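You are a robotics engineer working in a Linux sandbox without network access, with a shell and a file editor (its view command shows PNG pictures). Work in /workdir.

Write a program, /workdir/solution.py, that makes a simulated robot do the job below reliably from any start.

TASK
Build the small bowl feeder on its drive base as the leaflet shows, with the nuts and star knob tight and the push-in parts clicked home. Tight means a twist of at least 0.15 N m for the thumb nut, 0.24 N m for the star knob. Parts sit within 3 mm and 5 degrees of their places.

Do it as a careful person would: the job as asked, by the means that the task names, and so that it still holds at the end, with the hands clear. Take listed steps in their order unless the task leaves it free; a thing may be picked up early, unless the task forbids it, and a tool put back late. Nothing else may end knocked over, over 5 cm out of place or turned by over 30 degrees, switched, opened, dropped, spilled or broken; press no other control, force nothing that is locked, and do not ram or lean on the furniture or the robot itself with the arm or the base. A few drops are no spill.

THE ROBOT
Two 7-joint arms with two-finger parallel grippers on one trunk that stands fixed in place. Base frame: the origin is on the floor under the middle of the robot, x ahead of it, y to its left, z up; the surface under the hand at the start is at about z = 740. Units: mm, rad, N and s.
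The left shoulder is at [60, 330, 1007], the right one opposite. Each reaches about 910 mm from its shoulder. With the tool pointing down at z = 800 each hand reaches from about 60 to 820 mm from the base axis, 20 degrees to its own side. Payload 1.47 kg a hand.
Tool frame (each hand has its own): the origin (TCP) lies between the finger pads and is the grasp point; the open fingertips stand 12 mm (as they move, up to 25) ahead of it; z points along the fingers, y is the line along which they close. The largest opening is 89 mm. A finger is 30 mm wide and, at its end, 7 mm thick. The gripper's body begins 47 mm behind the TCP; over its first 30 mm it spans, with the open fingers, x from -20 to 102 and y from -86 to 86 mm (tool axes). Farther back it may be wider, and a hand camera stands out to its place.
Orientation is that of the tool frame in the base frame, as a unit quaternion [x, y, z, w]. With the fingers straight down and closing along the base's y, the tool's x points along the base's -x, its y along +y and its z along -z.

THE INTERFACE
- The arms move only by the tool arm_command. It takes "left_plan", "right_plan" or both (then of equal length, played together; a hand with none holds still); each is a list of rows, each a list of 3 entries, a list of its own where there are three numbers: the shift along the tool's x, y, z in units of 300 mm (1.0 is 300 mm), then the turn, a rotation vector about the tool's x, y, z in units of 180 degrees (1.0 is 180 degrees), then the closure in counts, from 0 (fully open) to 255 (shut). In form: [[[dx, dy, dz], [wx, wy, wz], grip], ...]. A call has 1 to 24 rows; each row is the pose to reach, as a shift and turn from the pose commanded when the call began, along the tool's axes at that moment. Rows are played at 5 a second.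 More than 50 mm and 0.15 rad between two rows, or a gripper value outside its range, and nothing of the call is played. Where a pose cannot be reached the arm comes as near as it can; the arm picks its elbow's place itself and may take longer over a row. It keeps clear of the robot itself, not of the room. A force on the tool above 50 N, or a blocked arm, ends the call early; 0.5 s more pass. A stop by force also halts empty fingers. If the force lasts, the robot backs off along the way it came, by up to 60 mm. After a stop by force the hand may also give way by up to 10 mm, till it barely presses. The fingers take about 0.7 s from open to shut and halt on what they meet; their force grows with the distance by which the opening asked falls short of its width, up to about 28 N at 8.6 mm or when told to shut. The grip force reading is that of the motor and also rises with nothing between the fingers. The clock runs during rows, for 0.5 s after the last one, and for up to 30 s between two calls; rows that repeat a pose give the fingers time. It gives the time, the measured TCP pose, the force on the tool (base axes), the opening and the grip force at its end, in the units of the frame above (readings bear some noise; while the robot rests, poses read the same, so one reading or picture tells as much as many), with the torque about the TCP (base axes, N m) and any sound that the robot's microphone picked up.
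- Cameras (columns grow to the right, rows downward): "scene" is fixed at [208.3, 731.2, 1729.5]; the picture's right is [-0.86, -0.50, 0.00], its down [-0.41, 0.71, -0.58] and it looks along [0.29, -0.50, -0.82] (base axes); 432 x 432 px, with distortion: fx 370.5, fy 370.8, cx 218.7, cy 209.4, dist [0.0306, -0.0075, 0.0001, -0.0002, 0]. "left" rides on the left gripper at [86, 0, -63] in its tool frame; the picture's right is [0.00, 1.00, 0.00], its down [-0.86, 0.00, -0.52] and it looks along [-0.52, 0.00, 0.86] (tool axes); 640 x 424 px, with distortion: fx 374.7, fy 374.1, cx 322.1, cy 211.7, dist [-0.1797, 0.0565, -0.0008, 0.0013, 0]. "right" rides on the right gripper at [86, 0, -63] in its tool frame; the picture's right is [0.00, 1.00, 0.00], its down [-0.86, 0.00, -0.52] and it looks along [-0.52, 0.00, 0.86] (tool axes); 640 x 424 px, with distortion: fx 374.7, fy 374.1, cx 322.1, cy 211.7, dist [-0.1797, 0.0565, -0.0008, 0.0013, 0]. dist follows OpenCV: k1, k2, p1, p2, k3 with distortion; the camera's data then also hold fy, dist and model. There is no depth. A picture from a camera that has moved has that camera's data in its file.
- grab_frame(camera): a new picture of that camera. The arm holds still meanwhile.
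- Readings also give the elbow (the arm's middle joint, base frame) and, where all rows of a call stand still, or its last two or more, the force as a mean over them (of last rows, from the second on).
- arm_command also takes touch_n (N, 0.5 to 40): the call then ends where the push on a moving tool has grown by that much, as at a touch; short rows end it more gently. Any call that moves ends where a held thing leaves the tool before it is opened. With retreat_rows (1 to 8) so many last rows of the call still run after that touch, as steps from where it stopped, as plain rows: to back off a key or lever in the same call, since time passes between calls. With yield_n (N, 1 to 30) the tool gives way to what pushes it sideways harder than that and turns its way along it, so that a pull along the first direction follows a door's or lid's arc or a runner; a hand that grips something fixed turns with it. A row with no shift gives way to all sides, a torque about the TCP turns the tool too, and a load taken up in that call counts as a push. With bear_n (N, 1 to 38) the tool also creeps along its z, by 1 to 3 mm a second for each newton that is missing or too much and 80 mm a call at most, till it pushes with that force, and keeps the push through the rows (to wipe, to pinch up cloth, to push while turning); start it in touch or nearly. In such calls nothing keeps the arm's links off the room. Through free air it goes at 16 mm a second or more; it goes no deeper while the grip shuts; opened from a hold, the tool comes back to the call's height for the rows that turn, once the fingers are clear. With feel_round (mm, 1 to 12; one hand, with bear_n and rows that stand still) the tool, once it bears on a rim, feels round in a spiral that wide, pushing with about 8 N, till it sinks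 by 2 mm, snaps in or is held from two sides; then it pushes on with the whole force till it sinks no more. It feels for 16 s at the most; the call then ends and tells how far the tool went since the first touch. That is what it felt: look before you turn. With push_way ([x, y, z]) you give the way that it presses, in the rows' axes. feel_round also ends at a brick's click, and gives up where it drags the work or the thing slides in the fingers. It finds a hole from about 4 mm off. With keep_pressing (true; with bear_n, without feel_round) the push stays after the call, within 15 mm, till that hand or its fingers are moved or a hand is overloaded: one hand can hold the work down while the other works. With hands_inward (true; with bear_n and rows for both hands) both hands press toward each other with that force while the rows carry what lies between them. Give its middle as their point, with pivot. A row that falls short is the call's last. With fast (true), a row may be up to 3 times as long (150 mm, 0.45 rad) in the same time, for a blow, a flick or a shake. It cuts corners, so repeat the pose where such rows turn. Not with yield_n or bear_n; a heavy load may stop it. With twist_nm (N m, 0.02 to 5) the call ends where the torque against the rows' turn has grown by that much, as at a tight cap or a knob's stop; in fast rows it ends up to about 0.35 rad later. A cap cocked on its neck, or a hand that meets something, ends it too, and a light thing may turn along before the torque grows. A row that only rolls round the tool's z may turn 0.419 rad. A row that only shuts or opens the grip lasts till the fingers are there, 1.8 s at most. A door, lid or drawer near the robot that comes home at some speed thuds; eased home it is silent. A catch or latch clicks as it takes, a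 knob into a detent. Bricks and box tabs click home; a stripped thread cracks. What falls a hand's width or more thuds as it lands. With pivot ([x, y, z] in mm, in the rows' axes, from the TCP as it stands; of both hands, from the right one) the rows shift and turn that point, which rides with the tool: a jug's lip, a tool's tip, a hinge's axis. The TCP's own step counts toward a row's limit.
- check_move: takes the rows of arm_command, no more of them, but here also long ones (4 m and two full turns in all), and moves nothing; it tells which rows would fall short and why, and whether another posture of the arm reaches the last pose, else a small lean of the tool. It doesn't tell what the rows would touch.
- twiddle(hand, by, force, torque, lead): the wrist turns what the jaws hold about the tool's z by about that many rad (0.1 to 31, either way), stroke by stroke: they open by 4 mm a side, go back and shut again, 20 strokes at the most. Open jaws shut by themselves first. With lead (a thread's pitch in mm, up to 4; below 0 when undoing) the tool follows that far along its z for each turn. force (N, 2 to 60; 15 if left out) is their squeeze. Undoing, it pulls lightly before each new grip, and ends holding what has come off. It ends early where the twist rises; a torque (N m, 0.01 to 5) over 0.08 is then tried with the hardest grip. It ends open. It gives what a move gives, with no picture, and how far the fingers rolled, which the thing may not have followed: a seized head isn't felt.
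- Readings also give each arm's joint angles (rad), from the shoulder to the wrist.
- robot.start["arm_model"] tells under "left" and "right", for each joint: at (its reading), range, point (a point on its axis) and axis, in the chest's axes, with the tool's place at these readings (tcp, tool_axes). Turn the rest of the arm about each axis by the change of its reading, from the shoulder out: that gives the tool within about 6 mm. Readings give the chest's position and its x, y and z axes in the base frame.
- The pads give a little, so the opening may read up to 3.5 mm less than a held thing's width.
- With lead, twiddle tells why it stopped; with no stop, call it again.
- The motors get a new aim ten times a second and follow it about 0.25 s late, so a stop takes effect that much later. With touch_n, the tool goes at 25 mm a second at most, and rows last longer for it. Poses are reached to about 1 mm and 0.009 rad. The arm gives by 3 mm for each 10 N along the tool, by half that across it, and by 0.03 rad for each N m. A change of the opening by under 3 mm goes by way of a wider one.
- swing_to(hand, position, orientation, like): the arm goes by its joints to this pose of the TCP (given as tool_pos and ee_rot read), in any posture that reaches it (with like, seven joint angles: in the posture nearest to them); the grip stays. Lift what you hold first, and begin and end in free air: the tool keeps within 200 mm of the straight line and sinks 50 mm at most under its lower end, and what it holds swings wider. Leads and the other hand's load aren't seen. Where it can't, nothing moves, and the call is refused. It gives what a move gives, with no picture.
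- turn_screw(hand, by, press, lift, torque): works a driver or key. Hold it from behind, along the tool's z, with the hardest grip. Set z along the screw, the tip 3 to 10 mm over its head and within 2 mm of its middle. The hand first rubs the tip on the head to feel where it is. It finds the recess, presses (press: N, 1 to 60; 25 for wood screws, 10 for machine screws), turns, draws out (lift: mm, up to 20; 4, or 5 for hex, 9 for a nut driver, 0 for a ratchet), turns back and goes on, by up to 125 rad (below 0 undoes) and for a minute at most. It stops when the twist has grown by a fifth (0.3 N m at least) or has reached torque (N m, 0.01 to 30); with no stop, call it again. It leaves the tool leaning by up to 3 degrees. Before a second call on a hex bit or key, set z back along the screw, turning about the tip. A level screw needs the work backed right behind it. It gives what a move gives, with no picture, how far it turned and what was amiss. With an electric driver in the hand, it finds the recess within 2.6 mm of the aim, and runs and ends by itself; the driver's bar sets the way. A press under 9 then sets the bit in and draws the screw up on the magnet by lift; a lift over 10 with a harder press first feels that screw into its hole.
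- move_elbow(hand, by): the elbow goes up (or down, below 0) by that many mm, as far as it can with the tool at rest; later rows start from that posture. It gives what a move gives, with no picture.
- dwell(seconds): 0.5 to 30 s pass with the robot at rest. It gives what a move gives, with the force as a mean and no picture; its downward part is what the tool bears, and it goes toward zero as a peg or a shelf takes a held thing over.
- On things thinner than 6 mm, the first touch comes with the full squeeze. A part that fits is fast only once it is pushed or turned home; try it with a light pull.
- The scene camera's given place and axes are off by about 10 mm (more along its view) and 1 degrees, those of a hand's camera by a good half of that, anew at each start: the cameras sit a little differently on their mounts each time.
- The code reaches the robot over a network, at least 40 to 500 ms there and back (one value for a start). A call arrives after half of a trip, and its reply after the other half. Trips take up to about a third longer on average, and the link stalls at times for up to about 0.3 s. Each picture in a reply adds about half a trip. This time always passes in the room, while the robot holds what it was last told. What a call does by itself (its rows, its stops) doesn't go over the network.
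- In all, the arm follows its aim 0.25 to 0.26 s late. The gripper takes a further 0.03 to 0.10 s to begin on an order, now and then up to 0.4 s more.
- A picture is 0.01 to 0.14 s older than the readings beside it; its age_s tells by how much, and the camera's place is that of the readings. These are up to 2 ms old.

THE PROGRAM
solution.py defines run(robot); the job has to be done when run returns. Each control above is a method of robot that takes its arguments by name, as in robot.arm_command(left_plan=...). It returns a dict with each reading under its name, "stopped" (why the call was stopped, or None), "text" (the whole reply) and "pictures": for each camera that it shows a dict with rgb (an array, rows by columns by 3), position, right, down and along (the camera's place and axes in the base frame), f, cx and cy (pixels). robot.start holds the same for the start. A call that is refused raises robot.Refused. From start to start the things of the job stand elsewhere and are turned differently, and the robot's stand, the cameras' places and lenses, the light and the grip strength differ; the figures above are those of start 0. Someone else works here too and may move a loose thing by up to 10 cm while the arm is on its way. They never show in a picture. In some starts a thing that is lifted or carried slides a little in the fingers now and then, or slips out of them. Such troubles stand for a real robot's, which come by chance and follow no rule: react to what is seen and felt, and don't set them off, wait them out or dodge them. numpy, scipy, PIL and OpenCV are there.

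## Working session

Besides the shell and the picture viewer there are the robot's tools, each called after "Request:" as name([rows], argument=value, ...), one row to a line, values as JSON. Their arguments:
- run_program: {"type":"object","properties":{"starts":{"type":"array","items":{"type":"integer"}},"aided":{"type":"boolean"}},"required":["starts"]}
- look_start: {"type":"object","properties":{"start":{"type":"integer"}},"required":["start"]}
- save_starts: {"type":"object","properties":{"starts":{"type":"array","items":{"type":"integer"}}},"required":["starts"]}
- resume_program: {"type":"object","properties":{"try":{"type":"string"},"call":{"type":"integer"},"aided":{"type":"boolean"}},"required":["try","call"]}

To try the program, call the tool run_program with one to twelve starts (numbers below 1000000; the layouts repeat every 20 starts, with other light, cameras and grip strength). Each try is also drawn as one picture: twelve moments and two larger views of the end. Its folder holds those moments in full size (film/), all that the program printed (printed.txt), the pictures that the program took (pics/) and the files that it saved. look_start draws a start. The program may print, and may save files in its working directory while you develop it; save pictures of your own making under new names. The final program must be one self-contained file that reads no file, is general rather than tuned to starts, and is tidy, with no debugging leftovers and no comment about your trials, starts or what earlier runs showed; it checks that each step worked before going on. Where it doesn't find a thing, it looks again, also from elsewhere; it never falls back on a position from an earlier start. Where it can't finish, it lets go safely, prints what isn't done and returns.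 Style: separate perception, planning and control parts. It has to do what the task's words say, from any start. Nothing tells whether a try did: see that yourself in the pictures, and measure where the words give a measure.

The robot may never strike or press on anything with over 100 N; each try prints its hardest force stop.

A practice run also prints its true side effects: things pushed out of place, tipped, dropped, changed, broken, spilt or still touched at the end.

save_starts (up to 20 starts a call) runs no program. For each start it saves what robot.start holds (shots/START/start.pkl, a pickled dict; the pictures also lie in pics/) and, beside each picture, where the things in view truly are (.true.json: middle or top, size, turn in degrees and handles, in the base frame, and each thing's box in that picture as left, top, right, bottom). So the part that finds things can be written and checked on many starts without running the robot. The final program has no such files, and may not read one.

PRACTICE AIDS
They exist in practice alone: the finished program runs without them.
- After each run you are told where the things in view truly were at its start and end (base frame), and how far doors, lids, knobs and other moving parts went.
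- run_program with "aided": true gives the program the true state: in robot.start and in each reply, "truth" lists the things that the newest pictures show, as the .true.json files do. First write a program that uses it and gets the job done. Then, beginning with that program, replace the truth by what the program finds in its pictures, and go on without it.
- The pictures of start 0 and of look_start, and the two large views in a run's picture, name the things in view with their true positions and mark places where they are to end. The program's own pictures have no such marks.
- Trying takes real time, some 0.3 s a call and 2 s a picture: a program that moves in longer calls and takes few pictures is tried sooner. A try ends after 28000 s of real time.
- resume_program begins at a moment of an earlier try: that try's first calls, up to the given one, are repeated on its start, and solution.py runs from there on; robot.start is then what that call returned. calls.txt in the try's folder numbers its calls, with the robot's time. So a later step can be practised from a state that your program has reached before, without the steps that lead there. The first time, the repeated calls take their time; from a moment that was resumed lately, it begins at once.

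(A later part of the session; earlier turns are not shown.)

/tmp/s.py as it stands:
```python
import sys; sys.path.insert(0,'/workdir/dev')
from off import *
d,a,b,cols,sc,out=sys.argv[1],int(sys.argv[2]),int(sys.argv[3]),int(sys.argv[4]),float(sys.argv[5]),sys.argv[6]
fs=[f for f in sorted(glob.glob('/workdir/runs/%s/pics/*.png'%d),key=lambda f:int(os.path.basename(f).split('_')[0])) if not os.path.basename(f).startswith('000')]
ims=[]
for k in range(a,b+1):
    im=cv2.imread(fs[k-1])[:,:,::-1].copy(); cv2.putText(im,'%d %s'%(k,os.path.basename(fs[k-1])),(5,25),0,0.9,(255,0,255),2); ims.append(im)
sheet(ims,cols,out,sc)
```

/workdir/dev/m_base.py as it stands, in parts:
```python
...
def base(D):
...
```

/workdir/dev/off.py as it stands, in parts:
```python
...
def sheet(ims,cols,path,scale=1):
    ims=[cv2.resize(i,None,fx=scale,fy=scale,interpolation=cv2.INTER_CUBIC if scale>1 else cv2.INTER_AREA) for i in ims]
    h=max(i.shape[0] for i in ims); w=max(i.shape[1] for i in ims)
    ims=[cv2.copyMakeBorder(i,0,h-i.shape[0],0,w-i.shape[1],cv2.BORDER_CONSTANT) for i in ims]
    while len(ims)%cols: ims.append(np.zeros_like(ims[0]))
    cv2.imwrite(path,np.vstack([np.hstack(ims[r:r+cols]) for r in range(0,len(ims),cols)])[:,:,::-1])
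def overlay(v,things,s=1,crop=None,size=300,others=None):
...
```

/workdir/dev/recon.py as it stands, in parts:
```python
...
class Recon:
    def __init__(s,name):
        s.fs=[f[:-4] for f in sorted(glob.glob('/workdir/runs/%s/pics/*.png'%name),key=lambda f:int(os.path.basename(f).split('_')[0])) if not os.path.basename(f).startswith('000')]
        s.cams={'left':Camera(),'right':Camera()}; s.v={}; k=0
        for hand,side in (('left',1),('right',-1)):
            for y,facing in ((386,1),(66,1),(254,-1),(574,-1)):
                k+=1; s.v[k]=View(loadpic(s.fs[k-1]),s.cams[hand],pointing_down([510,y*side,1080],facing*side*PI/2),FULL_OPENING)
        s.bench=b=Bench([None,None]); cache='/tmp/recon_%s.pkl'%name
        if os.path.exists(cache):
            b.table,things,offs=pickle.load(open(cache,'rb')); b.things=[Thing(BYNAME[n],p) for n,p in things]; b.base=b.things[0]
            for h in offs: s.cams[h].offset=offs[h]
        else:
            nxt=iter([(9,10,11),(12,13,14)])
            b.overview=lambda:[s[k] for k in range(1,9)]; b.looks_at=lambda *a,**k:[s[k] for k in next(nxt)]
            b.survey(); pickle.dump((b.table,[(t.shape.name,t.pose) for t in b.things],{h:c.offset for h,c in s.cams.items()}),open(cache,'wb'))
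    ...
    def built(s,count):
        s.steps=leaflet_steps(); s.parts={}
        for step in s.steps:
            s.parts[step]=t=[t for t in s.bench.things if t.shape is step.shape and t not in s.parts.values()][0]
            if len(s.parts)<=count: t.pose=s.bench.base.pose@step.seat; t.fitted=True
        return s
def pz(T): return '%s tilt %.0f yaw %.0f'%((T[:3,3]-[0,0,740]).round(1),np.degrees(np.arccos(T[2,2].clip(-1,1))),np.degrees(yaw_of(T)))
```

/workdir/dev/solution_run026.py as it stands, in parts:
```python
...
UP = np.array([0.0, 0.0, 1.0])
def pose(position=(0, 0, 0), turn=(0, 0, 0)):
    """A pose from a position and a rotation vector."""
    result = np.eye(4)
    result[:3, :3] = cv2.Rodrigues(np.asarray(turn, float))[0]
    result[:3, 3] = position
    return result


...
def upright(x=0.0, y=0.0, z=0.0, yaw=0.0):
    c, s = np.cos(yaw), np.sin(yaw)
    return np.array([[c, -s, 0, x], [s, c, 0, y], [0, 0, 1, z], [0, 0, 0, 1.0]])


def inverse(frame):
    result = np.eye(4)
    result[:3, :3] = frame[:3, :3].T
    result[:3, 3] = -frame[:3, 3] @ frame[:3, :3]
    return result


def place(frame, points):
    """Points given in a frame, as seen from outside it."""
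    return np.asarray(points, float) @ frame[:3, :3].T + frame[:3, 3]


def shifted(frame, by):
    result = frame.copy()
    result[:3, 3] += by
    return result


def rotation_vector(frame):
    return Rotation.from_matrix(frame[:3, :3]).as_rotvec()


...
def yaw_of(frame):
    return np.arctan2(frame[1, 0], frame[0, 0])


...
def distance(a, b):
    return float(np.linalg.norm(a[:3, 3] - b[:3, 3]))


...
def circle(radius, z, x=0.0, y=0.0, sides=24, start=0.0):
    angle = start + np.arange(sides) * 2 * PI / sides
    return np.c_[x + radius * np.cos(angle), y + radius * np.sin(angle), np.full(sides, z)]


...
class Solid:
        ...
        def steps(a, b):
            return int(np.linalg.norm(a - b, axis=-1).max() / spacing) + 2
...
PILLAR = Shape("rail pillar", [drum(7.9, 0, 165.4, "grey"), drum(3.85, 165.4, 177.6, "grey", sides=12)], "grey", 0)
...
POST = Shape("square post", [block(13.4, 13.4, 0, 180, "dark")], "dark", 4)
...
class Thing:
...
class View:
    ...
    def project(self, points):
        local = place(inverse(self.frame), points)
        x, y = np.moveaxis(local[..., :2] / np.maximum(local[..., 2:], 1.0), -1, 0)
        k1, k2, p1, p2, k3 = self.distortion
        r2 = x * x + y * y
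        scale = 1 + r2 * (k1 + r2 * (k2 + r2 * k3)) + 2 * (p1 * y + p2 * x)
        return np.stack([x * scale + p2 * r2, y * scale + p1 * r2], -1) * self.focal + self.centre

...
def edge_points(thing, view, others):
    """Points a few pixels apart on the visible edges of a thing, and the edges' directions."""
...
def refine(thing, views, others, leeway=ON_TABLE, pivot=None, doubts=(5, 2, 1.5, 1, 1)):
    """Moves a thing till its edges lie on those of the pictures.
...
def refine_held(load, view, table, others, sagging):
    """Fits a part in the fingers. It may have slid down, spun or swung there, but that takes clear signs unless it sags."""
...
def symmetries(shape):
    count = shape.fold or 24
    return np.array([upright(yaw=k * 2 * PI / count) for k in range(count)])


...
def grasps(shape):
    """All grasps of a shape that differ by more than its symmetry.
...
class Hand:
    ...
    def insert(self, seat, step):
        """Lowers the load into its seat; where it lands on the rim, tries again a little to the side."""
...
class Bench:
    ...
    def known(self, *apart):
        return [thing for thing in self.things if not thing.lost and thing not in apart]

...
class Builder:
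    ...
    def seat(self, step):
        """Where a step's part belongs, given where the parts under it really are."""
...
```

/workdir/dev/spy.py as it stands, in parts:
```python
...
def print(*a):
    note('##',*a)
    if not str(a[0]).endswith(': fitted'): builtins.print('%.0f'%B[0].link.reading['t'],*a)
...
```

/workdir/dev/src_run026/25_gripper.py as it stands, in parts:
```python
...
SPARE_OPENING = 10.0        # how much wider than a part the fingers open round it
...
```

View /workdir/runs/026_start86/pics/619_right.png

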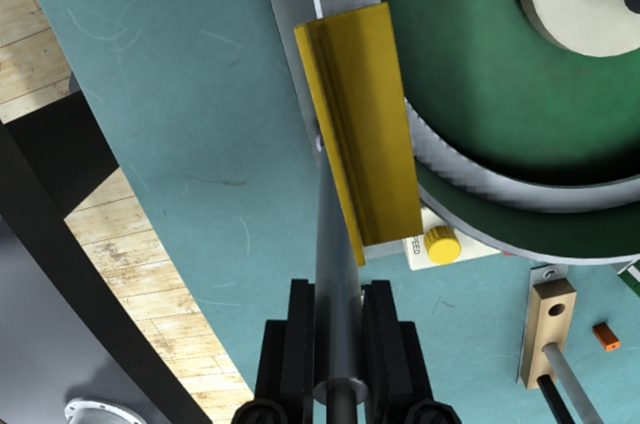

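```bash
cd /workdir; cat src/60_grasps.py; sed -n 75,180p src/55_clearance.py
```

```text
LEANS = np.radians([*range(-180, 180, 15), *(face + lean for face in (-90, 0, 90) for lean in (-26, -21, -7, 7, 21, 26))])
SKEWS = np.radians([0, -8, 8, -16, 16, -24, 24])
RELEASES = np.array([pose(turn=(side, 0, 0)) @ pointing_down((0, 0, 0), 0, lean)
                     for side in (0, 0.6, -0.6) for lean in np.radians(range(-75, 46, 15))])


@dataclass(eq=False)
class Grasp:
    """A way to hold a kind of part: the tool's pose in the part's frame."""
    shape: Shape
    pinch: Pinch
    pose: np.ndarray
    cost: float
    firm: bool = True

    @property
    def opening(self):
        return self.pinch.width + SPARE_OPENING if self.pinch.width else 0.0

    def fits(self, opening):
        """Whether fingers that have shut to an opening can be holding the part in this way."""
        return abs(opening - self.pinch.width) < 2.5 + 0.08 * self.pinch.width

    @cached_property
    def possible(self):
        """Whether the hand keeps clear of the part itself."""
        lowest = place(self.pose, hand_points(self.pinch.width)[0])[:, 2].min()
        gaps = box_gaps(place(inverse(self.pose), self.shape.skin), self.opening)
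        return lowest >= self.pinch.floor and (gaps >= np.minimum(LEAST_GAPS, 3)).all()

    @cached_property
    def standoff(self):
        """How far back the hand has to be for its fingers to be well clear of the part."""
        rear = place(inverse(self.pose), self.shape.corners)[:, 2].min()
        return float(np.clip(fingertip(self.opening) - rear + 25, 50, 85))


def symmetries(shape):
    count = shape.fold or 24
    return np.array([upright(yaw=k * 2 * PI / count) for k in range(count)])


@cache
def grasps(shape):
    """All grasps of a shape that differ by more than its symmetry.

    They cost more off the middle of the pads, and with the pads skew to the part's faces, which gains reach."""
    found = []
    for rank, pinch in enumerate(PINCHES[shape]):
        yaws = {"x": [90, 270], "y": [0, 180], "z": [0, 180], "round": range(0, 360, 20)}[pinch.axis]
        yaws = [yaw for yaw in yaws if yaw < 360 / (shape.fold or 24)]
        holds = [(across, depth, abs(across) / 4.5 + 2.5 * (1 - depth / pinch.depth) + 0.3 * rank)
                 for across in (0, 6, -6, 11, -11) for depth in {pinch.depth, max(2.2, pinch.depth / 2), 2.2}]
        leans = LEANS if shape.fold or pinch.axis != "z" else [0.0]
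        for yaw, lean, skew, (across, depth, cost) in itertools.product(np.radians(yaws), leans, SKEWS, holds):
            if not skew or not across and pinch.axis != "round":
                tool = pose(pinch.point, (PI / 2 * (pinch.axis == "z"), 0, 0)) @ pointing_down((0, 0, 0), yaw, lean) @ pose(turn=(skew, 0, 0))
                found.append(Grasp(shape, pinch, tool @ pose((across, 0, depth - fingertip(pinch.width))),
                                   cost + 30 * abs(skew), pinch.firm and not skew))
    return found


def posture_cost(tools, width):
    """The cost of the tool's lean; infinite where it leans too far or would meet the table."""
    lean, sideways = np.arccos(-tools[:, 2, 2].clip(-1, 1)), np.abs(np.arcsin(tools[:, 2, 1].clip(-1, 1)))
    cost = np.where((lean < 1.33) & (sideways < 0.65), 1.5 * lean + 2.5 * lean ** 2 + 2 * sideways, np.inf)
    return np.where((table_gaps(tools, width) >= LEAST_GAPS).all(1), cost, np.inf)


def levelled(part):
    """A part's pose, spun about its own axis till its y axis is level if the part is round."""
    return part.pose @ upright(yaw=np.arctan2(part.pose[2, 1], part.pose[2, 0]) * (part.shape.fold == 0))


def set_downs(grasp):
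    """Ways to let a held part go just over the table, as the part's poses over the origin with their costs.

    Upright is best; leaning so little that it rights itself comes next, and lying is last."""
    shape = grasp.shape
    foot = shape.corners[shape.corners[:, 2] < 0.1, :2]
    foot = np.ptp(foot, axis=0).min() / 2
    parts = np.concatenate([[grasp.pose], RELEASES]) @ inverse(grasp.pose)
    sink = TABLE_Z - (parts[:, 2, :3] @ shape.corners.T).min(1) - parts[:, 2, 3]
    parts[:, 2, 3] += sink
    drop = (LEAST_GAPS + 0.7 - table_gaps(parts @ grasp.pose, grasp.pinch.width)).max(1).clip(0)
    parts[:, 2, 3] += drop
    parts[:, :2, 3] = -(parts[:, :3, :3] @ shape.centre)[:, :2]
    tilt = np.arccos(parts[:, 2, 2].clip(-1, 1))
    cost = (np.minimum(14 * (tilt / np.arctan2(foot, shape.centre[2])) ** 2, 18 + 2 * tilt) + 30 * (tilt - 1.45).clip(0)
            + np.where(drop < 14, drop / (1 + foot / 4), np.inf) + posture_cost(parts @ grasp.pose, grasp.pinch.width))
    return parts[np.isfinite(cost)], cost[np.isfinite(cost)]


@dataclass
class Transfer:
    """The carrying of a part: by which arm, how held, and the tool's poses at both ends."""
    arm: Arm
    grasp: Grasp
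    pick: np.ndarray
    goal: np.ndarray
    cost: float


def cheapest_first(options, patience=60):
    """Plans in about the order of their cost, from options that give their least cost and a maker of plans."""
    waiting = []
    for least, make in sorted((option for option in options if np.isfinite(option[0])), key=lambda option: option[0]):
        while waiting and waiting[0].cost < least + 1.5:
            yield waiting.pop(0)
        plans = make()
        if plans is not None:
            waiting, patience = sorted(waiting + plans, key=lambda plan: plan.cost), patience - 1
        if not patience:
            break
    yield from waiting


class Planner:
    """Chooses how a part is to be held and carried, among the other things on the table."""
    ELBOW_ROOM = 260.0      # how far from a part another may still be in the arm's way

    def __init__(self, arms, table, others, failures):
        self.arms, self.table, self.obstacles = arms, table, Obstacles(others)
        self.failures = failures        # poses of the tool at which something went wrong

    def stances(self, tools, grasp, arms, tip=0.0):
        """For each arm, those of the tool's poses that it can take and, tipping so far, leave, with their costs and wrist angles."""
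        costs = posture_cost(tools, grasp.pinch.width)
        tools, costs = tools[np.isfinite(costs)], costs[np.isfinite(costs)]
        for failed in self.failures:
            costs += 2 * ((np.linalg.norm(tools[:, :3, 3] - failed[:3, 3], axis=1) < 25)
                          & ((tools[:, :3, :3] * failed[:3, :3]).sum((1, 2)) > 2.8))

        @cache
        def room(k):
            return crowding(np.min([self.obstacles.gaps(backed_off(tools[k], by), grasp.opening) for by in (0, 35, grasp.standoff)], 0))
        found = {arm: [] for arm in self.arms}
        for arm in arms:
            near = np.flatnonzero(arm.within_span(tools))
            if len(near):
                joints, possible = arm.solve(np.vstack([tools[near], arm.tipped(backed_off(tools[near], grasp.standoff), tip)]))
                gaps = self.obstacles.link_gaps(arm, joints)
                possible = (possible & (gaps > 0)).reshape(2, -1).all(0)
                strains = (arm.strain(joints) + 6 * (1 - gaps / 30) ** 2).reshape(2, -1).max(0)
                found[arm] = [(tools[k], costs[k] + strain + room(k), wrist) for k, reached, strain, wrist
                              in zip(near, possible, strains, joints[:, 6]) if reached and np.isfinite(room(k))]
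        return found

    def transfers(self, grasp, picks, goals, extra=0.0, holder=None):
        """The best few pairs of poses for picking up and putting down, or None if it cannot be picked up so.

        A holder has picked up already."""
        if not (holder or any(arm.within_span(picks).any() for arm in self.arms) and grasp.possible):
            return None
        starts = {holder.arm: [(holder.tool, 0.0, 0.0)]} if holder else self.stances(picks, grasp, self.arms)
        if not any(starts.values()):
            return None
        ends = self.stances(goals, grasp, [arm for arm in starts if starts[arm]])
        plans = [Transfer(arm, grasp, pick, goal, grasp.cost + extra + cost + more + 0.2 * abs(wrist - later))
                 for arm in starts for pick, cost, wrist in starts[arm] for goal, more, later in ends[arm]]
        return sorted(plans, key=lambda plan: plan.cost)[::3][:4]

    @staticmethod
    def least(places, grasp):
        return posture_cost(places @ grasp.pose, grasp.pinch.width).min()

    def to_seat(self, part, seat):
        """Plans that take a part straight to its seat."""
        turns = symmetries(part.shape)
        picks, seats = levelled(part) @ turns, seat @ turns
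        return cheapest_first((grasp.cost + self.least(picks, grasp) + self.least(seats[:1], grasp),
                               partial(self.transfers, grasp, picks @ grasp.pose, seats @ grasp.pose))
                              for grasp in grasps(part.shape) if grasp.firm and grasp.pose[2, 2] < -0.2)

    def free_spots(self, part, seat, clear_of):
        """Open places on the table, handy for an arm that reaches the seat well, with their costs."""
        points = grid(self.table + [[100], [-100]], 20.0).reshape(-1, 3)
        half = part.shape.radius if part.pose[2, 2] > 0.9 and part.shape.height < 100 else part.shape.extent
        cost = np.hypot(*(points - part.middle)[:, :2].T) / 200 + np.hypot(*(points - seat[:3, 3])[:, :2].T) / 500
        for room, dearer in ((25, 99), (45, 2), (70, 1), (110, 0.6)):
            cost += dearer * (self.obstacles.height(points, round(half + room)) > TABLE_Z + 1)
        cost += np.min([sum((np.abs(np.hypot(*(at - arm.shoulder)[..., :2].T) - 480) - slack).clip(0) / 25
                            for at, slack in ((points, 130), (seat[:3, 3], 220))) for arm in self.arms], 0)
        if clear_of:
            cost += 99 * (np.hypot(*(points - clear_of.middle)[:, :2].T) < self.ELBOW_ROOM + 20)
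        spots = []
        for k in np.argsort(cost):
            if len(spots) < 6 and cost[k] < 50 and all(np.linalg.norm(points[k] - spot) > 90 for spot, _ in spots):
                spots.append((points[k], cost[k]))
        return spots

    def to_table(self, part, seat, held=None, clear_of=None):
        """Plans that stand a part on open table, or bring it nearer to that. Held is a hand with its grasp.

        A part that is left lying has its top away from the robot, which suits the wrist for standing it up."""
        picks, spots, options = levelled(part) @ symmetries(part.shape), self.free_spots(part, seat, clear_of), []
        spins = np.array([upright(yaw=yaw) for yaw in np.arange(12) * PI / 6])

        def plans(grasp, down, cost):
            found, downs = [], spins @ down
            downs = downs[(downs[:, 0, 2] > -0.05) | (down[2, 2] > 0.7)]
            for spot, dearer in spots:
                more = self.transfers(grasp, picks @ grasp.pose, pose(spot) @ downs @ grasp.pose, cost + dearer, held and held[0])
                if more is None or len(found) > 4:
                    return found or None
                found += more
            return found
        for grasp in [held[1]] if held else grasps(part.shape):
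            least = 0.0 if held else self.least(picks, grasp)
            if np.isfinite(least):
                downs, costs = set_downs(grasp)
                for k in np.argsort(costs)[:8 if held else 2]:
                    rest = costs[k] - self.least(downs[k][None], grasp)
                    options.append((grasp.cost + least + costs[k], partial(plans, grasp, downs[k], rest)))
        return cheapest_first(options)

    def link_gaps(self, arm, joints):
        """For each posture, how far the forearm and the wrist's cross joint keep clear, up to 30 mm."""
        _, points, axes = arm.forward(joints)
        wrist, forearm, cross = points[:, 5], axes[:, 4], axes[:, 5]
        forearm = forearm * ((points[:, 3] - wrist) * forearm).sum(1, keepdims=True)
        spine = np.vstack([np.linspace(wrist, wrist + forearm, 14), np.linspace(wrist - 35 * cross, wrist + 35 * cross, 4)])
        gaps = np.minimum(self.tree.query(spine, distance_upper_bound=self.LINK_RADIUS + 30)[0], spine[..., 2] - TABLE_Z)
        return (gaps.min(0) - self.LINK_RADIUS).clip(max=30)


def straight(start, goal, step, turn_step=0.12):
    """Poses along the direct way, the goal included."""
    turn = rotation_vector(inverse(start) @ goal)
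    count = max(1, int(np.ceil(max(distance(start, goal) / step, np.linalg.norm(turn) / turn_step))))
    return [shifted(start @ pose(turn=turn * k / count), (goal[:3, 3] - start[:3, 3]) * k / count)
            for k in range(1, count + 1)]


def paced(way, step):
    """A way as poses that are at most a step, and a row's turn, apart."""
    dense = [way[0]] + [tool for start, goal in itertools.pairwise(way) for tool in straight(start, goal, 4, 0.02)]
    rows = dense[:1]
    for tool, following in itertools.pairwise(dense):
        if distance(rows[-1], following) > step or np.linalg.norm(rotation_vector(inverse(rows[-1]) @ following)) > 0.13:
            rows.append(tool)
    return rows[1:] + dense[-1:]


def sweep(arm, start, goal, bulge, easing):
    """Poses round the shoulder from one pose to another, swerving aside and leaning less on the way."""
    ends = np.array([[*arm.polar(tool), *rotation_vector(upright(yaw=-tool_yaw(tool)) @ tool @ pose(turn=(0, -PI, 0))), tool[2, 3]]
                     for tool in (start, goal)])
    chord, change = goal[:3, 3] - start[:3, 3], np.abs(ends[1] - ends[0])
    turning = change[0] + change[2] + change[3:6].sum() + 3 * easing * np.abs(ends[:, 3:6]).max()
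    count = int((np.hypot(*chord[:2]) + 2 * abs(bulge)) / 20 + turning / 0.1) + 2
    way, arch = np.linspace(*ends, count), np.sin(np.linspace(0, PI, count))[:, None]
    bearing, reach, roll = way[:, :3].T
    positions = np.c_[arm.shoulder[0] + reach * np.cos(bearing), arm.shoulder[1] + reach * np.sin(bearing), way[:, 6]]
    turns = (Rotation.from_rotvec(np.outer(bearing + roll + PI, UP)) * Rotation.from_rotvec(way[:, 3:6] * (1 - easing * arch))
             * Rotation.from_rotvec([0, PI, 0]))
    return poses_of(turns.as_matrix(), positions + bulge * arch * unit(np.cross(UP, chord)))


def lifted(way, needs):
    """A way raised to the heights that it needs, in one climb and one descent."""
    along = np.r_[0, np.cumsum(np.linalg.norm(np.diff(way[:, :2, 3], axis=0), axis=1))]
    needs = needs.copy()
    needs[[0, -1]] = np.maximum(needs, way[:, 2, 3])[[0, -1]]
    needs = np.minimum(np.maximum.accumulate(needs), np.maximum.accumulate(needs[::-1])[::-1])
    way = way.copy()
    way[:, 2, 3] = (needs - 1.3 * np.abs(along[:, None] - along)).max(1)
    return way


def plan_route(arm, obstacles, table, start, goal, openings, load=None, headroom=120.0):
    """The way between two poses, each with its opening, without the upright legs at its ends; None if there is none.

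    An empty hand keeps some headroom over the table, and tips where it would not reach so far.
    A load goes low and round things where it can, so that it would not fall far."""
    widths = sorted({round(width) for width in np.linspace(*openings, 3)})
    body = np.vstack(hand_points(widths[-1], 22.0) + [box for width in widths[:-1] for box in hand_points(width, 22.0)[:3]])
    if load:
        body, headroom = np.vstack([body, place(load.pose, load.shape.skin[::4]), place(load.pose, load.shape.corners)]), 0
    side, over = (14, 14) if load else (22, 22)
    routes = []
    for easing, bulge in itertools.product((0, 1), (0, 60, -60, 130, -130, 220, -220)):
        if abs(bulge) > 0.7 * distance(start, goal):
            continue
        way = sweep(arm, start, goal, bulge, easing)
        points = body @ way[:, :3, :3].mT + way[:, None, :3, 3]
        floor = np.maximum(obstacles.height(points, side) + over, TABLE_Z + headroom)
        way = lifted(way, way[:, 2, 3] + (floor - points[..., 2]).max(1))
        track = np.concatenate([[start], way, [goal]]) @ (load.pose if load else np.eye(4))
        track, harm = track[:, :3, 3], 1.0
        if load:
            near_edge = ((track[:, :2] < table[0] + 70) | (track[:, :2] > table[1] - 70)).any(1)
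            harm = (1 + (track[:, 2] - TABLE_Z) / 100 + 2 * (obstacles.height(track, side) > TABLE_Z + 5) + 2 * near_edge)[1:]
        routes.append((np.sum(harm * np.linalg.norm(np.diff(track, axis=0), axis=1)) * (1 + easing), way))
    for _, way in sorted(routes, key=lambda route: route[0]):
        far, way = arm.overreach(way) > 0, arm.tipped(way, 0.0 if load else 0.35)
        joints, possible = arm.solve(way)
        legs = straight(start, way[0], 20)[1:], straight(goal, way[-1], 20)[1:]
        if (possible[1:].all() and np.abs(np.diff(joints, axis=0)).max() < 0.7 and obstacles.link_gaps(arm, joints)[1:].min() > 0
                and all(obstacles.gaps(tool, width).min() > 6 for tool in way[far] for width in widths)
                and all(obstacles.gaps(tool, opening).min() > 0.5 for leg, opening in zip(legs, openings) for tool in leg)):
            return way
    return None


def viewpoints(arm, obstacles, target, span, roll):
    """Poses that the arm can take with its camera aimed at a point, from about a span away."""
    bearing = np.arctan2(*(target - arm.shoulder)[1::-1])
    tools = []
    for farther, lean in itertools.product((0, 60, 120), (0, -0.25, 0.2, -0.5, 0.45, -0.8)):
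        tool = pointing_down((0, 0, 0), bearing + PI + roll, lean)
        tools.append(shifted(tool, target - place(tool @ MOUNT, (0, 0, span + farther))))
    tools = np.array(tools)
    points = np.vstack(hand_points(FULL_OPENING, 22.0)) @ tools[:, :3, :3].mT + tools[:, None, :3, 3]
    clear = (points[..., 2] - obstacles.height(points, 22).clip(TABLE_Z + 70)).min(1) > 25
    return tools[arm.solve(tools)[1] & clear]
```

```bash
cd /workdir; n=$(ls runs/026_start79/pics/*.png | grep -v /000 | wc -l); echo $n; python /tmp/s.py 026_start79 $((n-27)) $((n-8)) 4 0.55 /tmp/v1.png; sed -n 565,626p runs/026_start86/calls.txt | awk '{printf "%s ", $2}'
```

```text
182
1609.8 1612.0 1613.2 1614.3 1615.5 1616.9 1617.8 1619.3 1620.3 1621.4 1622.6 1623.7 1625.2 1626.1 1627.3 1628.4 1629.6 1631.1 1633.0 1635.4 1636.3 1637.5 1638.6 1639.8 1641.2 1642.2 1643.3 1644.5 1645.6 1647.3 1649.0 1651.5 1652.4 1653.5 1654.7 1655.8 1657.3 1659.2 1661.6 1662.5 1663.7 1664.8 1666.0 1667.5 1669.3 1673.4 1674.8 1675.7 1677.3 1678.2 1680.0 1680.9 1682.9 1683.8 1686.0 1686.9 1688.5 1689.9 1691.0 1692.3 1692.5 1697.4 
```

View /tmp/v1.png

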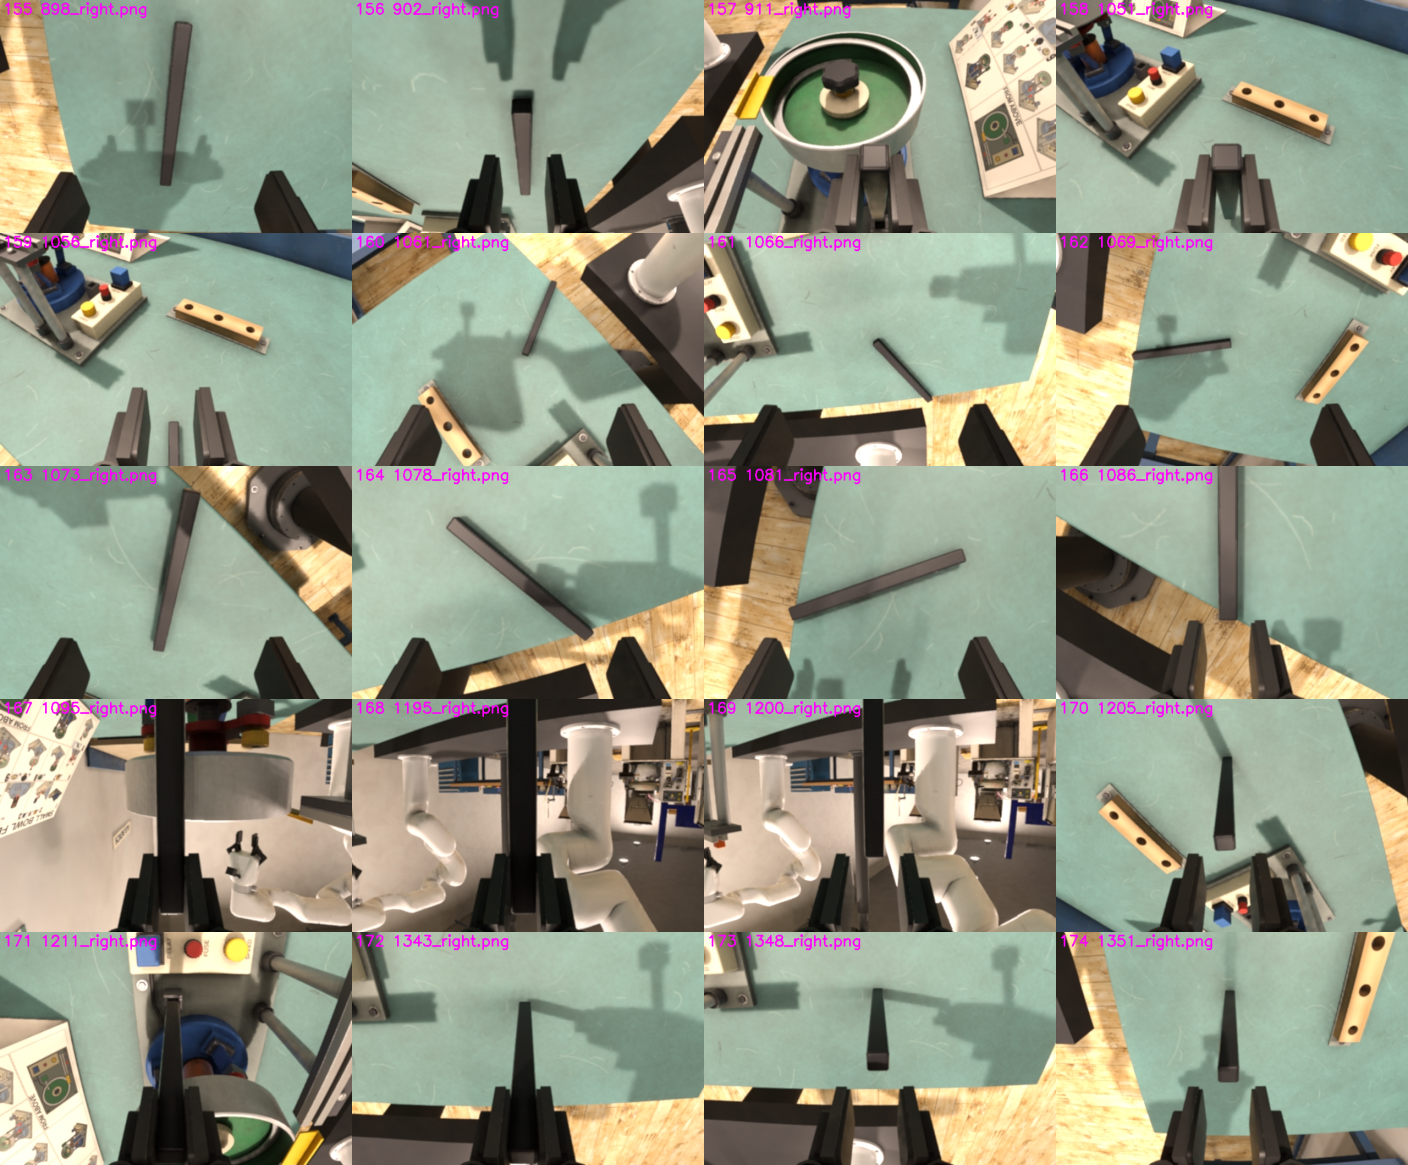

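```bash
cd /workdir; sed -n 20,40p dev/off.py; cat src/25_gripper.py; cat > /tmp/h.py <<'E'
import sys; sys.path.insert(0,'/workdir/dev')
from recon import *
ims=[]
def go(name,n,kconf,kheld,shape,w):
    r=Recon(name).built(n); b=r.bench
    step=r.steps[n]; seat=b.base.pose@step.seat; part=r.parts[step]; print('seat',pz(seat))
    v=r[kconf,w+SPARE_OPENING]; T=v.tool; print('hover',T[:3,3].round(1),T[:3,2].round(3),np.degrees(yaw_of(T)))
    v2=r[kheld,w]; T2=v2.tool; print('held',T2[:3,3].round(1),T2[:3,2].round(3),np.degrees(yaw_of(T2)))
    best=min(((distance(shifted(seat@s@g.pose,step.rise*UP),T2)+100*np.linalg.norm(rotation_vector(inverse(seat@s@g.pose)@T2)),i,g) for i,g in enumerate(grasps(shape)) if g.firm for s in symmetries(shape)),key=lambda x:x[0])
    g=best[2]; print('grasp',best[0],g.pinch,g.pose[:3,3],g.pose[:3,2])
    load=Thing(shape,inverse(g.pose)); others=b.known(part)
    seen=refine_held(load,v2,b.table,others,False)
    print('nominal',pz(T2@load.pose),'seen',pz(T2@seen.pose),seen.score)
    ims.append(overlay(v2,[Thing(shape,T2@seen.pose),b.base],2))
go('026_start86',14,84,85,PILLAR,16)
go('026_start79',18,170,171,POST,14)
sheet(ims,1,'/tmp/v1.png')
E
OMP_NUM_THREADS=1 python /tmp/h.py
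```

```text
def overlay(v,things,s=1,crop=None,size=300,others=None):
    uv=[v.project(edge_points(t,v,[o for o in (others if others is not None else things) if o is not t])[0]) for t in things]
    uv=np.vstack(uv+[np.zeros((0,2))])
    M=np.array([[s,0,0],[0,s,0.]]); shape=tuple((v.size*s).astype(int))
    if crop is not None:
        c=v.project(place(crop.pose,crop.shape.corners)); c=np.clip(c,0,v.size); m=(c.min(0)+c.max(0))/2; s=size/((c.max(0)-c.min(0)).max()+24)
        M=np.array([[s,0,size/2-m[0]*s],[0,s,size/2-m[1]*s]]); shape=(size,size)
    im=cv2.warpAffine((255*(v.rgb/255.)**.75).astype('u1'),M,shape,flags=cv2.INTER_CUBIC)
    for p in uv*s+M[:,2]: cv2.circle(im,tuple(np.round(p*16).astype(int)),12,(255,0,255),-1,cv2.LINE_AA,4)
    return im
RUNS=['runs/006_start1']+sorted(glob.glob('runs/007_*'))
BYNAME={s.name:s for s in [*LOOSE,PILLAR,POST,BASE,RACK,LEAFLET]}
class Run:
    """pictures of a run with the program's state; r[n] is picture n (1-based, as in trace)"""
    def __init__(s,name):
        s.d='/workdir/runs/'+name; s.meta=pickle.load(open(s.d+'/meta.pkl','rb'))
        s.fs=[f[:-4] for f in sorted(glob.glob(s.d+'/pics/*.png'),key=lambda f:int(os.path.basename(f).split('_')[0])) if not os.path.basename(f).startswith('000')]
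        s.cams={'left':Camera(),'right':Camera()}; s.v={}
        for k,(f,m) in enumerate(zip(s.fs,s.meta)):
            p=json.load(open(f+'.json')); ax=np.transpose([p['right'],p['down'],p['along']])
            s.cams[m['hand']].compare(pose(p['position'],Rotation.from_matrix(ax).as_rotvec()),m['tool'])
FULL_OPENING = 88.8
FINGER_HALF_WIDTH = 15.5
SPARE_OPENING = 10.0        # how much wider than a part the fingers open round it


def fingertip(opening):
    """How far the fingertips stand ahead of the TCP; they swing on links."""
    return np.sqrt(55.0 ** 2 - (opening / 2 - 9.0) ** 2) - 30.3


def gripper_boxes(opening):
    """The hand as boxes in the tool's frame: x from, to, y from, to, z from, to; mirrored in y."""
    y, z, x = opening / 2, fingertip(opening), FINGER_HALF_WIDTH
    return np.array([
        [-x, x, y, y + 7, z - 11, z], [-x, x, y, y + 13.5, z - 42, z - 11], [-x, x, y - 2, y + 18, z - 55, z - 42],
        [-13, 13, y - 2, y + 30, z - 90, z - 50], [-13, 13, y - 2, y + 51, z - 100, z - 59],
        [-25, 25, -55, 55, -90, -47], [-33, 33, -56, 56, -120, -90], [-42, 42, -56, 56, -290, -120],
        [-56, -28, -25, 25, -122, -85], [70, 114, -20, 20, -105, -58], [30, 90, -8, 8, -135, -90]])


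def finger_shape(opening):
    """The two fingers, in the tool's frame."""
    return Shape("fingers", [block(x1 - x0, y1 - y0, z0, z1, "dark", (x0 + x1) / 2, side * (y0 + y1) / 2)
                             for x0, x1, y0, y1, z0, z1 in gripper_boxes(opening)[:3] + [-1, 1, 0, 3, 0, 1]
                             for side in (-1, 1)], "dark", plain=False)
seat [488.2  20.1  12. ] tilt 0 yaw -0
hover [ 457.6 -464.2  967.4] [ 0.  0. -1.] 21.29522299559441
held [485.9  20.6 947.6] [ 0.  0. -1.] 75.31533869158413
grasp 3.184302519779003 Pinch(point=(0, 0, 150), axis='round', width=16, depth=14, floor=-inf, firm=True) [ -0.     0.   160.69] [ 0.  0. -1.]
nominal [486.2  20.8  46.9] tilt 0 yaw -105 seen [489.6  28.3  47.8] tilt 3 yaw -105 0.35803158489912784
seat [ 565.7 -100.    12. ] tilt 0 yaw 0
hover [ 426.5 -381.9  969.6] [ 0.  0. -1.] -123.6780413178706
held [ 565.7 -100.1  972.9] [ 0.  0. -1.] -90.46365828691619
grasp 1.7415671921108962 Pinch(point=(0, 0, 164), axis='y', width=14, depth=14, floor=-inf, firm=True) [ -0.     0.   174.66] [ 0.  0. -1.]
nominal [ 566.3 -100.    58.2] tilt 0 yaw 90 seen [ 566.3 -100.    58.2] tilt 0 yaw 90 0.28658832299699893
```

View /tmp/v1.png

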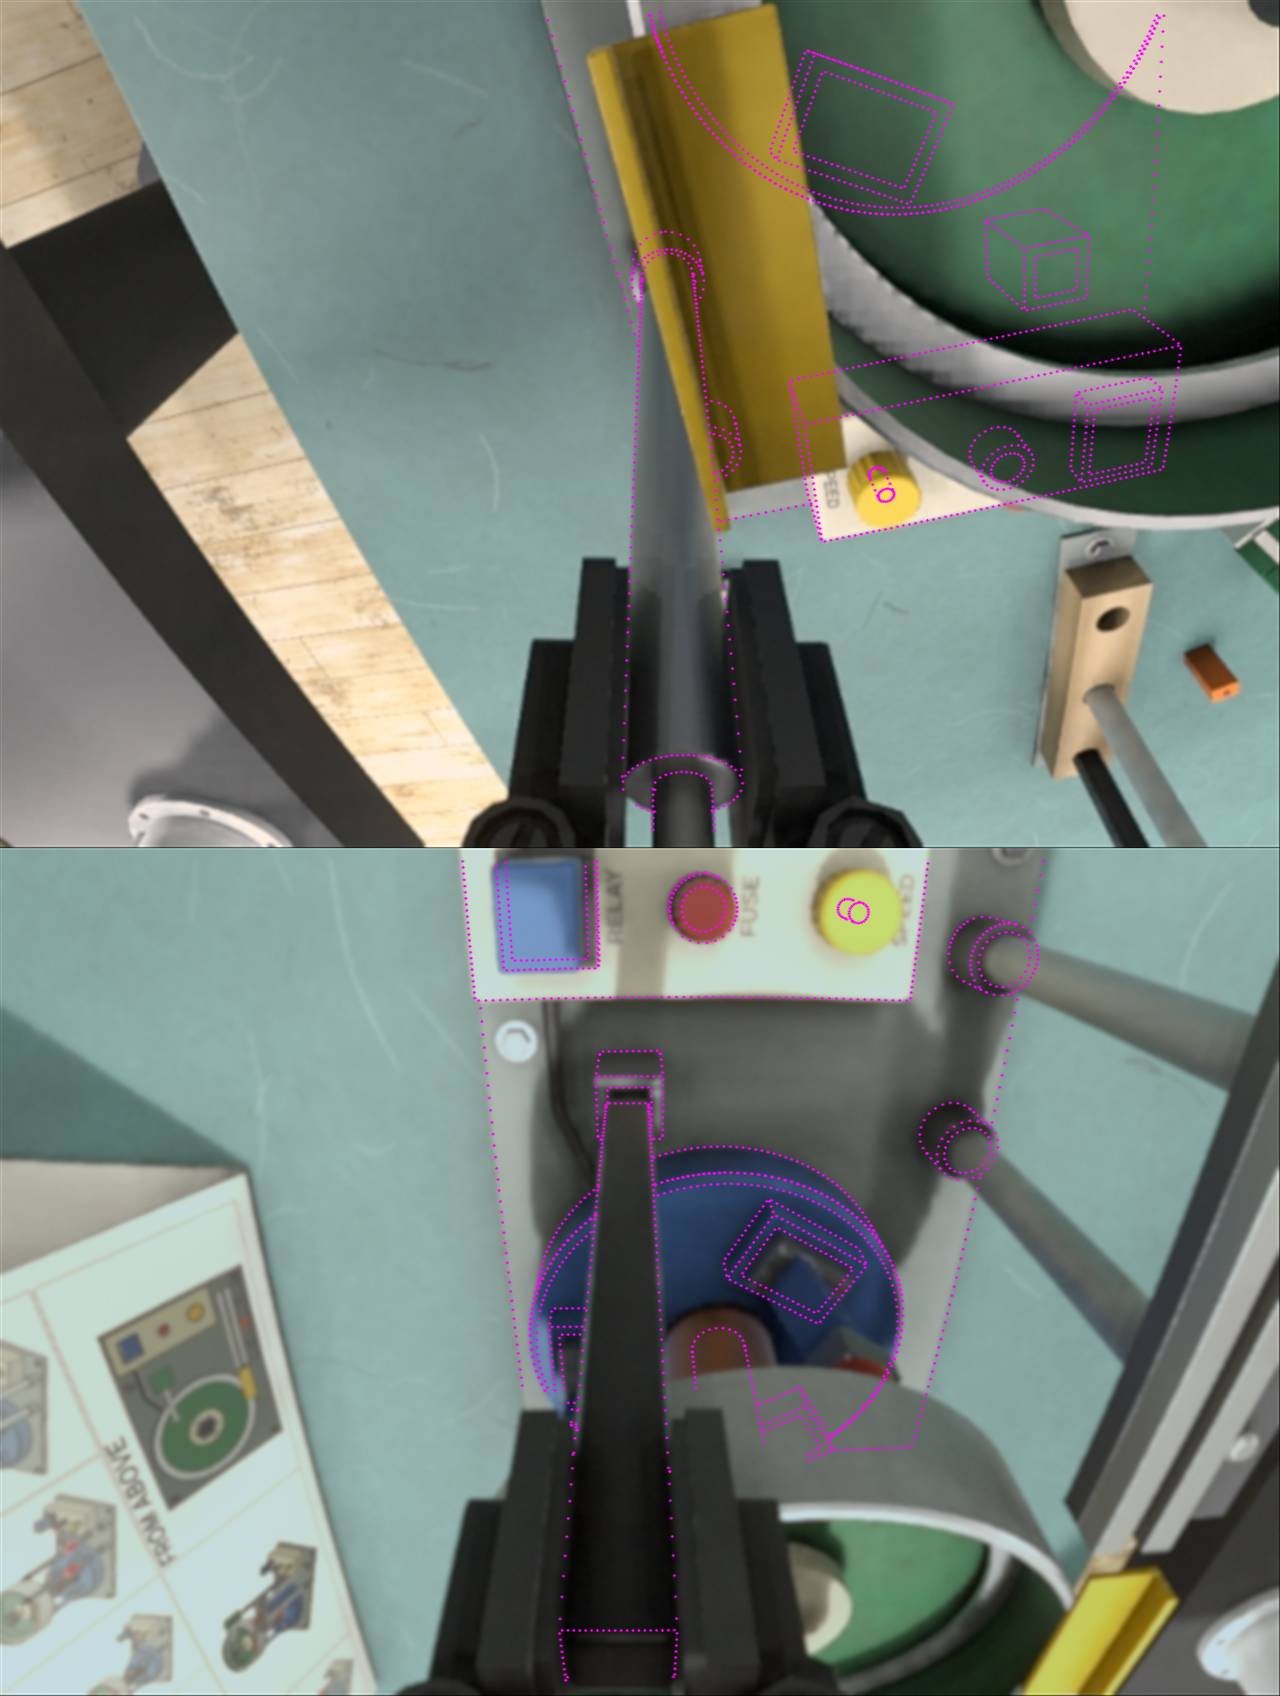

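```bash
cd /workdir; cat > /tmp/i.py <<'E'
import glob,re,numpy as np
for d in sorted(glob.glob('/workdir/runs/02[456]_*')):
    L=[l.split() for l in open(d+'/calls.txt')]
    g=[int(l[0]) for l in L if l[3]=='grab_frame']
    out=[]
    for k,(a,b) in enumerate(zip(g,g[1:])):
        tw=any(l[3]=='twiddle' for l in L[a:b])
        if b-a>19 and not tw: out.append('%d(%d):%d'%(k+1,k+1-len(g),b-a))
    print(d[-11:],len(g),' '.join(out))
E
python /tmp/i.py; grep -h "pillar:\|post:" runs/02*/printed.txt | grep -v fitted | sort | uniq -c
```

```text
024_start23 98 
024_start24 103 21(-82):20
024_start26 146 91(-55):22
024_start27 97 30(-67):22
024_start28 146 47(-99):99
024_start30 93 
024_start36 102 
024_start45 146 41(-105):98 114(-32):38
024_start51 115 
024_start58 93 
024_start59 105 
024_start60 110 46(-64):98
025_start61 110 51(-59):97
025_start62 97 
025_start65 93 
025_start66 98 
025_start69 93 
025_start71 93 
025_start72 93 
025_start73 101 
025_start74 96 26(-70):21
025_start75 96 
025_start77 100 
025_start80 104 26(-78):22
026_start63 93 
026_start64 95 
026_start67 102 
026_start70 97 93(-4):20
026_start76 107 
026_start78 123 
026_start79 182 157(-25):139 167(-15):99 171(-11):131
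026_start81 96 
026_start82 114 
026_start85 97 
026_start86 130 85(-45):60
026_start91 95 
      1 1591 rail pillar: the rail pillar slipped out of the fingers; trying again
      1 1636 square post: the square post slipped out of the fingers; trying again
      1 1661 rail pillar: the rail pillar is not where it was; trying again
      1 1720 rail pillar: the rail pillar slipped out of the fingers; trying again
      1 1876 square post: it has been moved; trying again
      1 1924 rail pillar: the rail pillar met nothing in its seat; setting it down
      1 2018 square post: the square post did not find its seat; setting it down
      1 2039 rail pillar: the rail pillar slipped out of the fingers; trying again
      1 2206 rail pillar: the rail pillar slipped out of the fingers; trying again
      1 2348 square post: the fingers met something on their way in; trying again
      1 2363 square post: the square post is not where it was; trying again
      1 rail pillar: the rail pillar has slid down in the fingers; setting it down
      3 square post: the square post did not find its seat; setting it down
      1 square post: the square post met nothing in its seat; setting it down
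      1 square post: the square post slipped out of the fingers; trying again
```

```bash
cd /workdir; cat > /tmp/h.py <<'E'
import sys; sys.path.insert(0,'/workdir/dev')
from recon import *
ims=[]
def go(name,n,ks,shape,w):
    r=Recon(name).built(n); b=r.bench
    step=r.steps[n]; seat=b.base.pose@step.seat; part=r.parts[step]; print('seat',pz(seat))
    g=min((g for g in grasps(shape) if g.pose[2,2]<-0.9999),key=lambda g:g.cost)
    for k in ks:
        v=r[k,w]; T=v.tool; nom=Thing(shape,T@inverse(g.pose)); others=b.known(part)
        fit=refine(nom,[v],others,np.array([0.05,0.5,1,0.02,0.05,0.01]),upright(*T[:3,3],yaw_of(T)),(4,2,1.5,1,1))
        d=inverse(T)@fit.pose
        print(k,T[:3,3].round(1),T[:3,2].round(3),'foot in tool',d[:3,3].round(2),'top',place(d,(0,0,shape.height)).round(2),'%.2f'%fit.score)
        c=v.project(nom.pose[None,:3,3])[0]; s=7; M=np.array([[s,0,210-c[0]*s],[0,s,210-c[1]*s]])
        im=cv2.warpAffine((255*(v.rgb/255.)**.6).astype('u1'),M,(420,420),flags=cv2.INTER_CUBIC)
        for p in v.project(edge_points(nom,v,others)[0])*s+M[:,2]: cv2.circle(im,tuple(np.round(p*16).astype(int)),20,(255,0,255),-1,cv2.LINE_AA,4)
        ims.append(im)
go('026_start79',18,(171,172,175),POST,14)
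go('026_start86',14,(81,82,85),PILLAR,16)
sheet(ims,3,'/tmp/v1.png')
E
OMP_NUM_THREADS=1 python /tmp/h.py
```

```text
seat [ 565.7 -100.    12. ] tilt 0 yaw 0
171 [ 565.7 -100.1  972.9] [ 0.  0. -1.] foot in tool [  1.31  -0.76 174.26] top [-0.04  0.03 -5.74] 0.36
172 [ 423.9 -380.2  929. ] [ 0.05 -0.   -1.  ] foot in tool [  0.16   0.31 175.39] top [-0.05  0.27 -4.62] 0.54
175 [565.6 -99.6 974.1] [ 0.01  0.   -1.  ] foot in tool [-10.06  -0.12 173.16] top [ 0.31  0.57 -6.54] 0.47
seat [488.2  20.1  12. ] tilt 0 yaw -0
81 [490.2  22.  950.2] [ 0.01  0.   -1.  ] foot in tool [  8.89   1.39 160.22] top [ -0.93   0.27 -17.11] 0.26
82 [ 458.  -464.3  932.2] [ 0.   -0.01 -1.  ] foot in tool [  5.68   1.14 160.46] top [ -0.6    0.35 -17.04] 0.29
85 [485.9  20.6 947.6] [ 0.  0. -1.] foot in tool [  8.09   1.48 159.78] top [ -0.85  -0.27 -17.59] 0.46
```

View /tmp/v1.png

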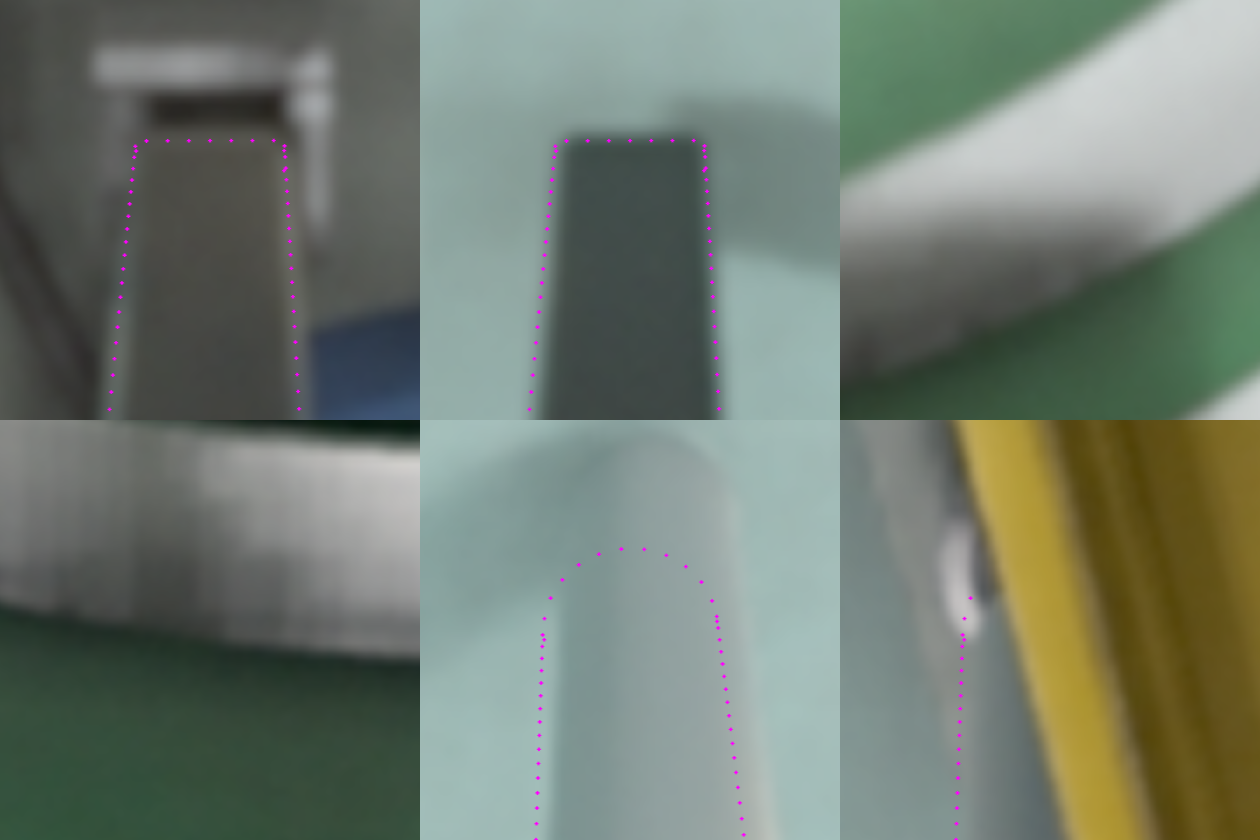

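```bash
cd /workdir; cat > /tmp/h.py <<'E'
import sys; sys.path.insert(0,'/workdir/dev')
from recon import *
ims=[]
def crop(name,k,c,s=7):
    fs=[f for f in sorted(glob.glob('/workdir/runs/%s/pics/*.png'%name),key=lambda f:int(os.path.basename(f).split('_')[0])) if not os.path.basename(f).startswith('000')]
    rgb=cv2.imread(fs[k-1])[:,:,::-1]
    M=np.array([[s,0,175-c[0]*s],[0,s,175-c[1]*s]],float)
    im=cv2.warpAffine((255*(rgb/255.)**.6).astype('u1'),M,(350,350),flags=cv2.INTER_CUBIC); cv2.putText(im,str(k),(5,25),0,0.9,(255,0,255),2); ims.append(im)
n='026_start79'
f=1/0.55
crop(n,155,(182*f,28*f)); crop(n,155,(166*f,180*f)); crop(n,164,((456-352)*f,(526-466)*f)); crop(n,164,((586-352)*f,(633-466)*f))
crop(n,156,((522-352)*f,103*f),5); crop(n,166,((1228-1056)*f,(612-466)*f)); crop(n,157,((874-704)*f,157*f),4); crop(n,170,((1224-1056)*f,(842-699)*f),5)
crop(n,171,(310,400),4); crop(n,173,((877-704)*f,(1060-932)*f),5)
crop('026_start63',87,(325,395),4); crop('026_start63',88,(325,235),4)
sheet(ims,4,'/tmp/v1.png')
E
OMP_NUM_THREADS=1 python /tmp/h.py; python /tmp/s.py 026_start78 110 118 3 0.7 /tmp/v2.png
```

```text
(no output)
```

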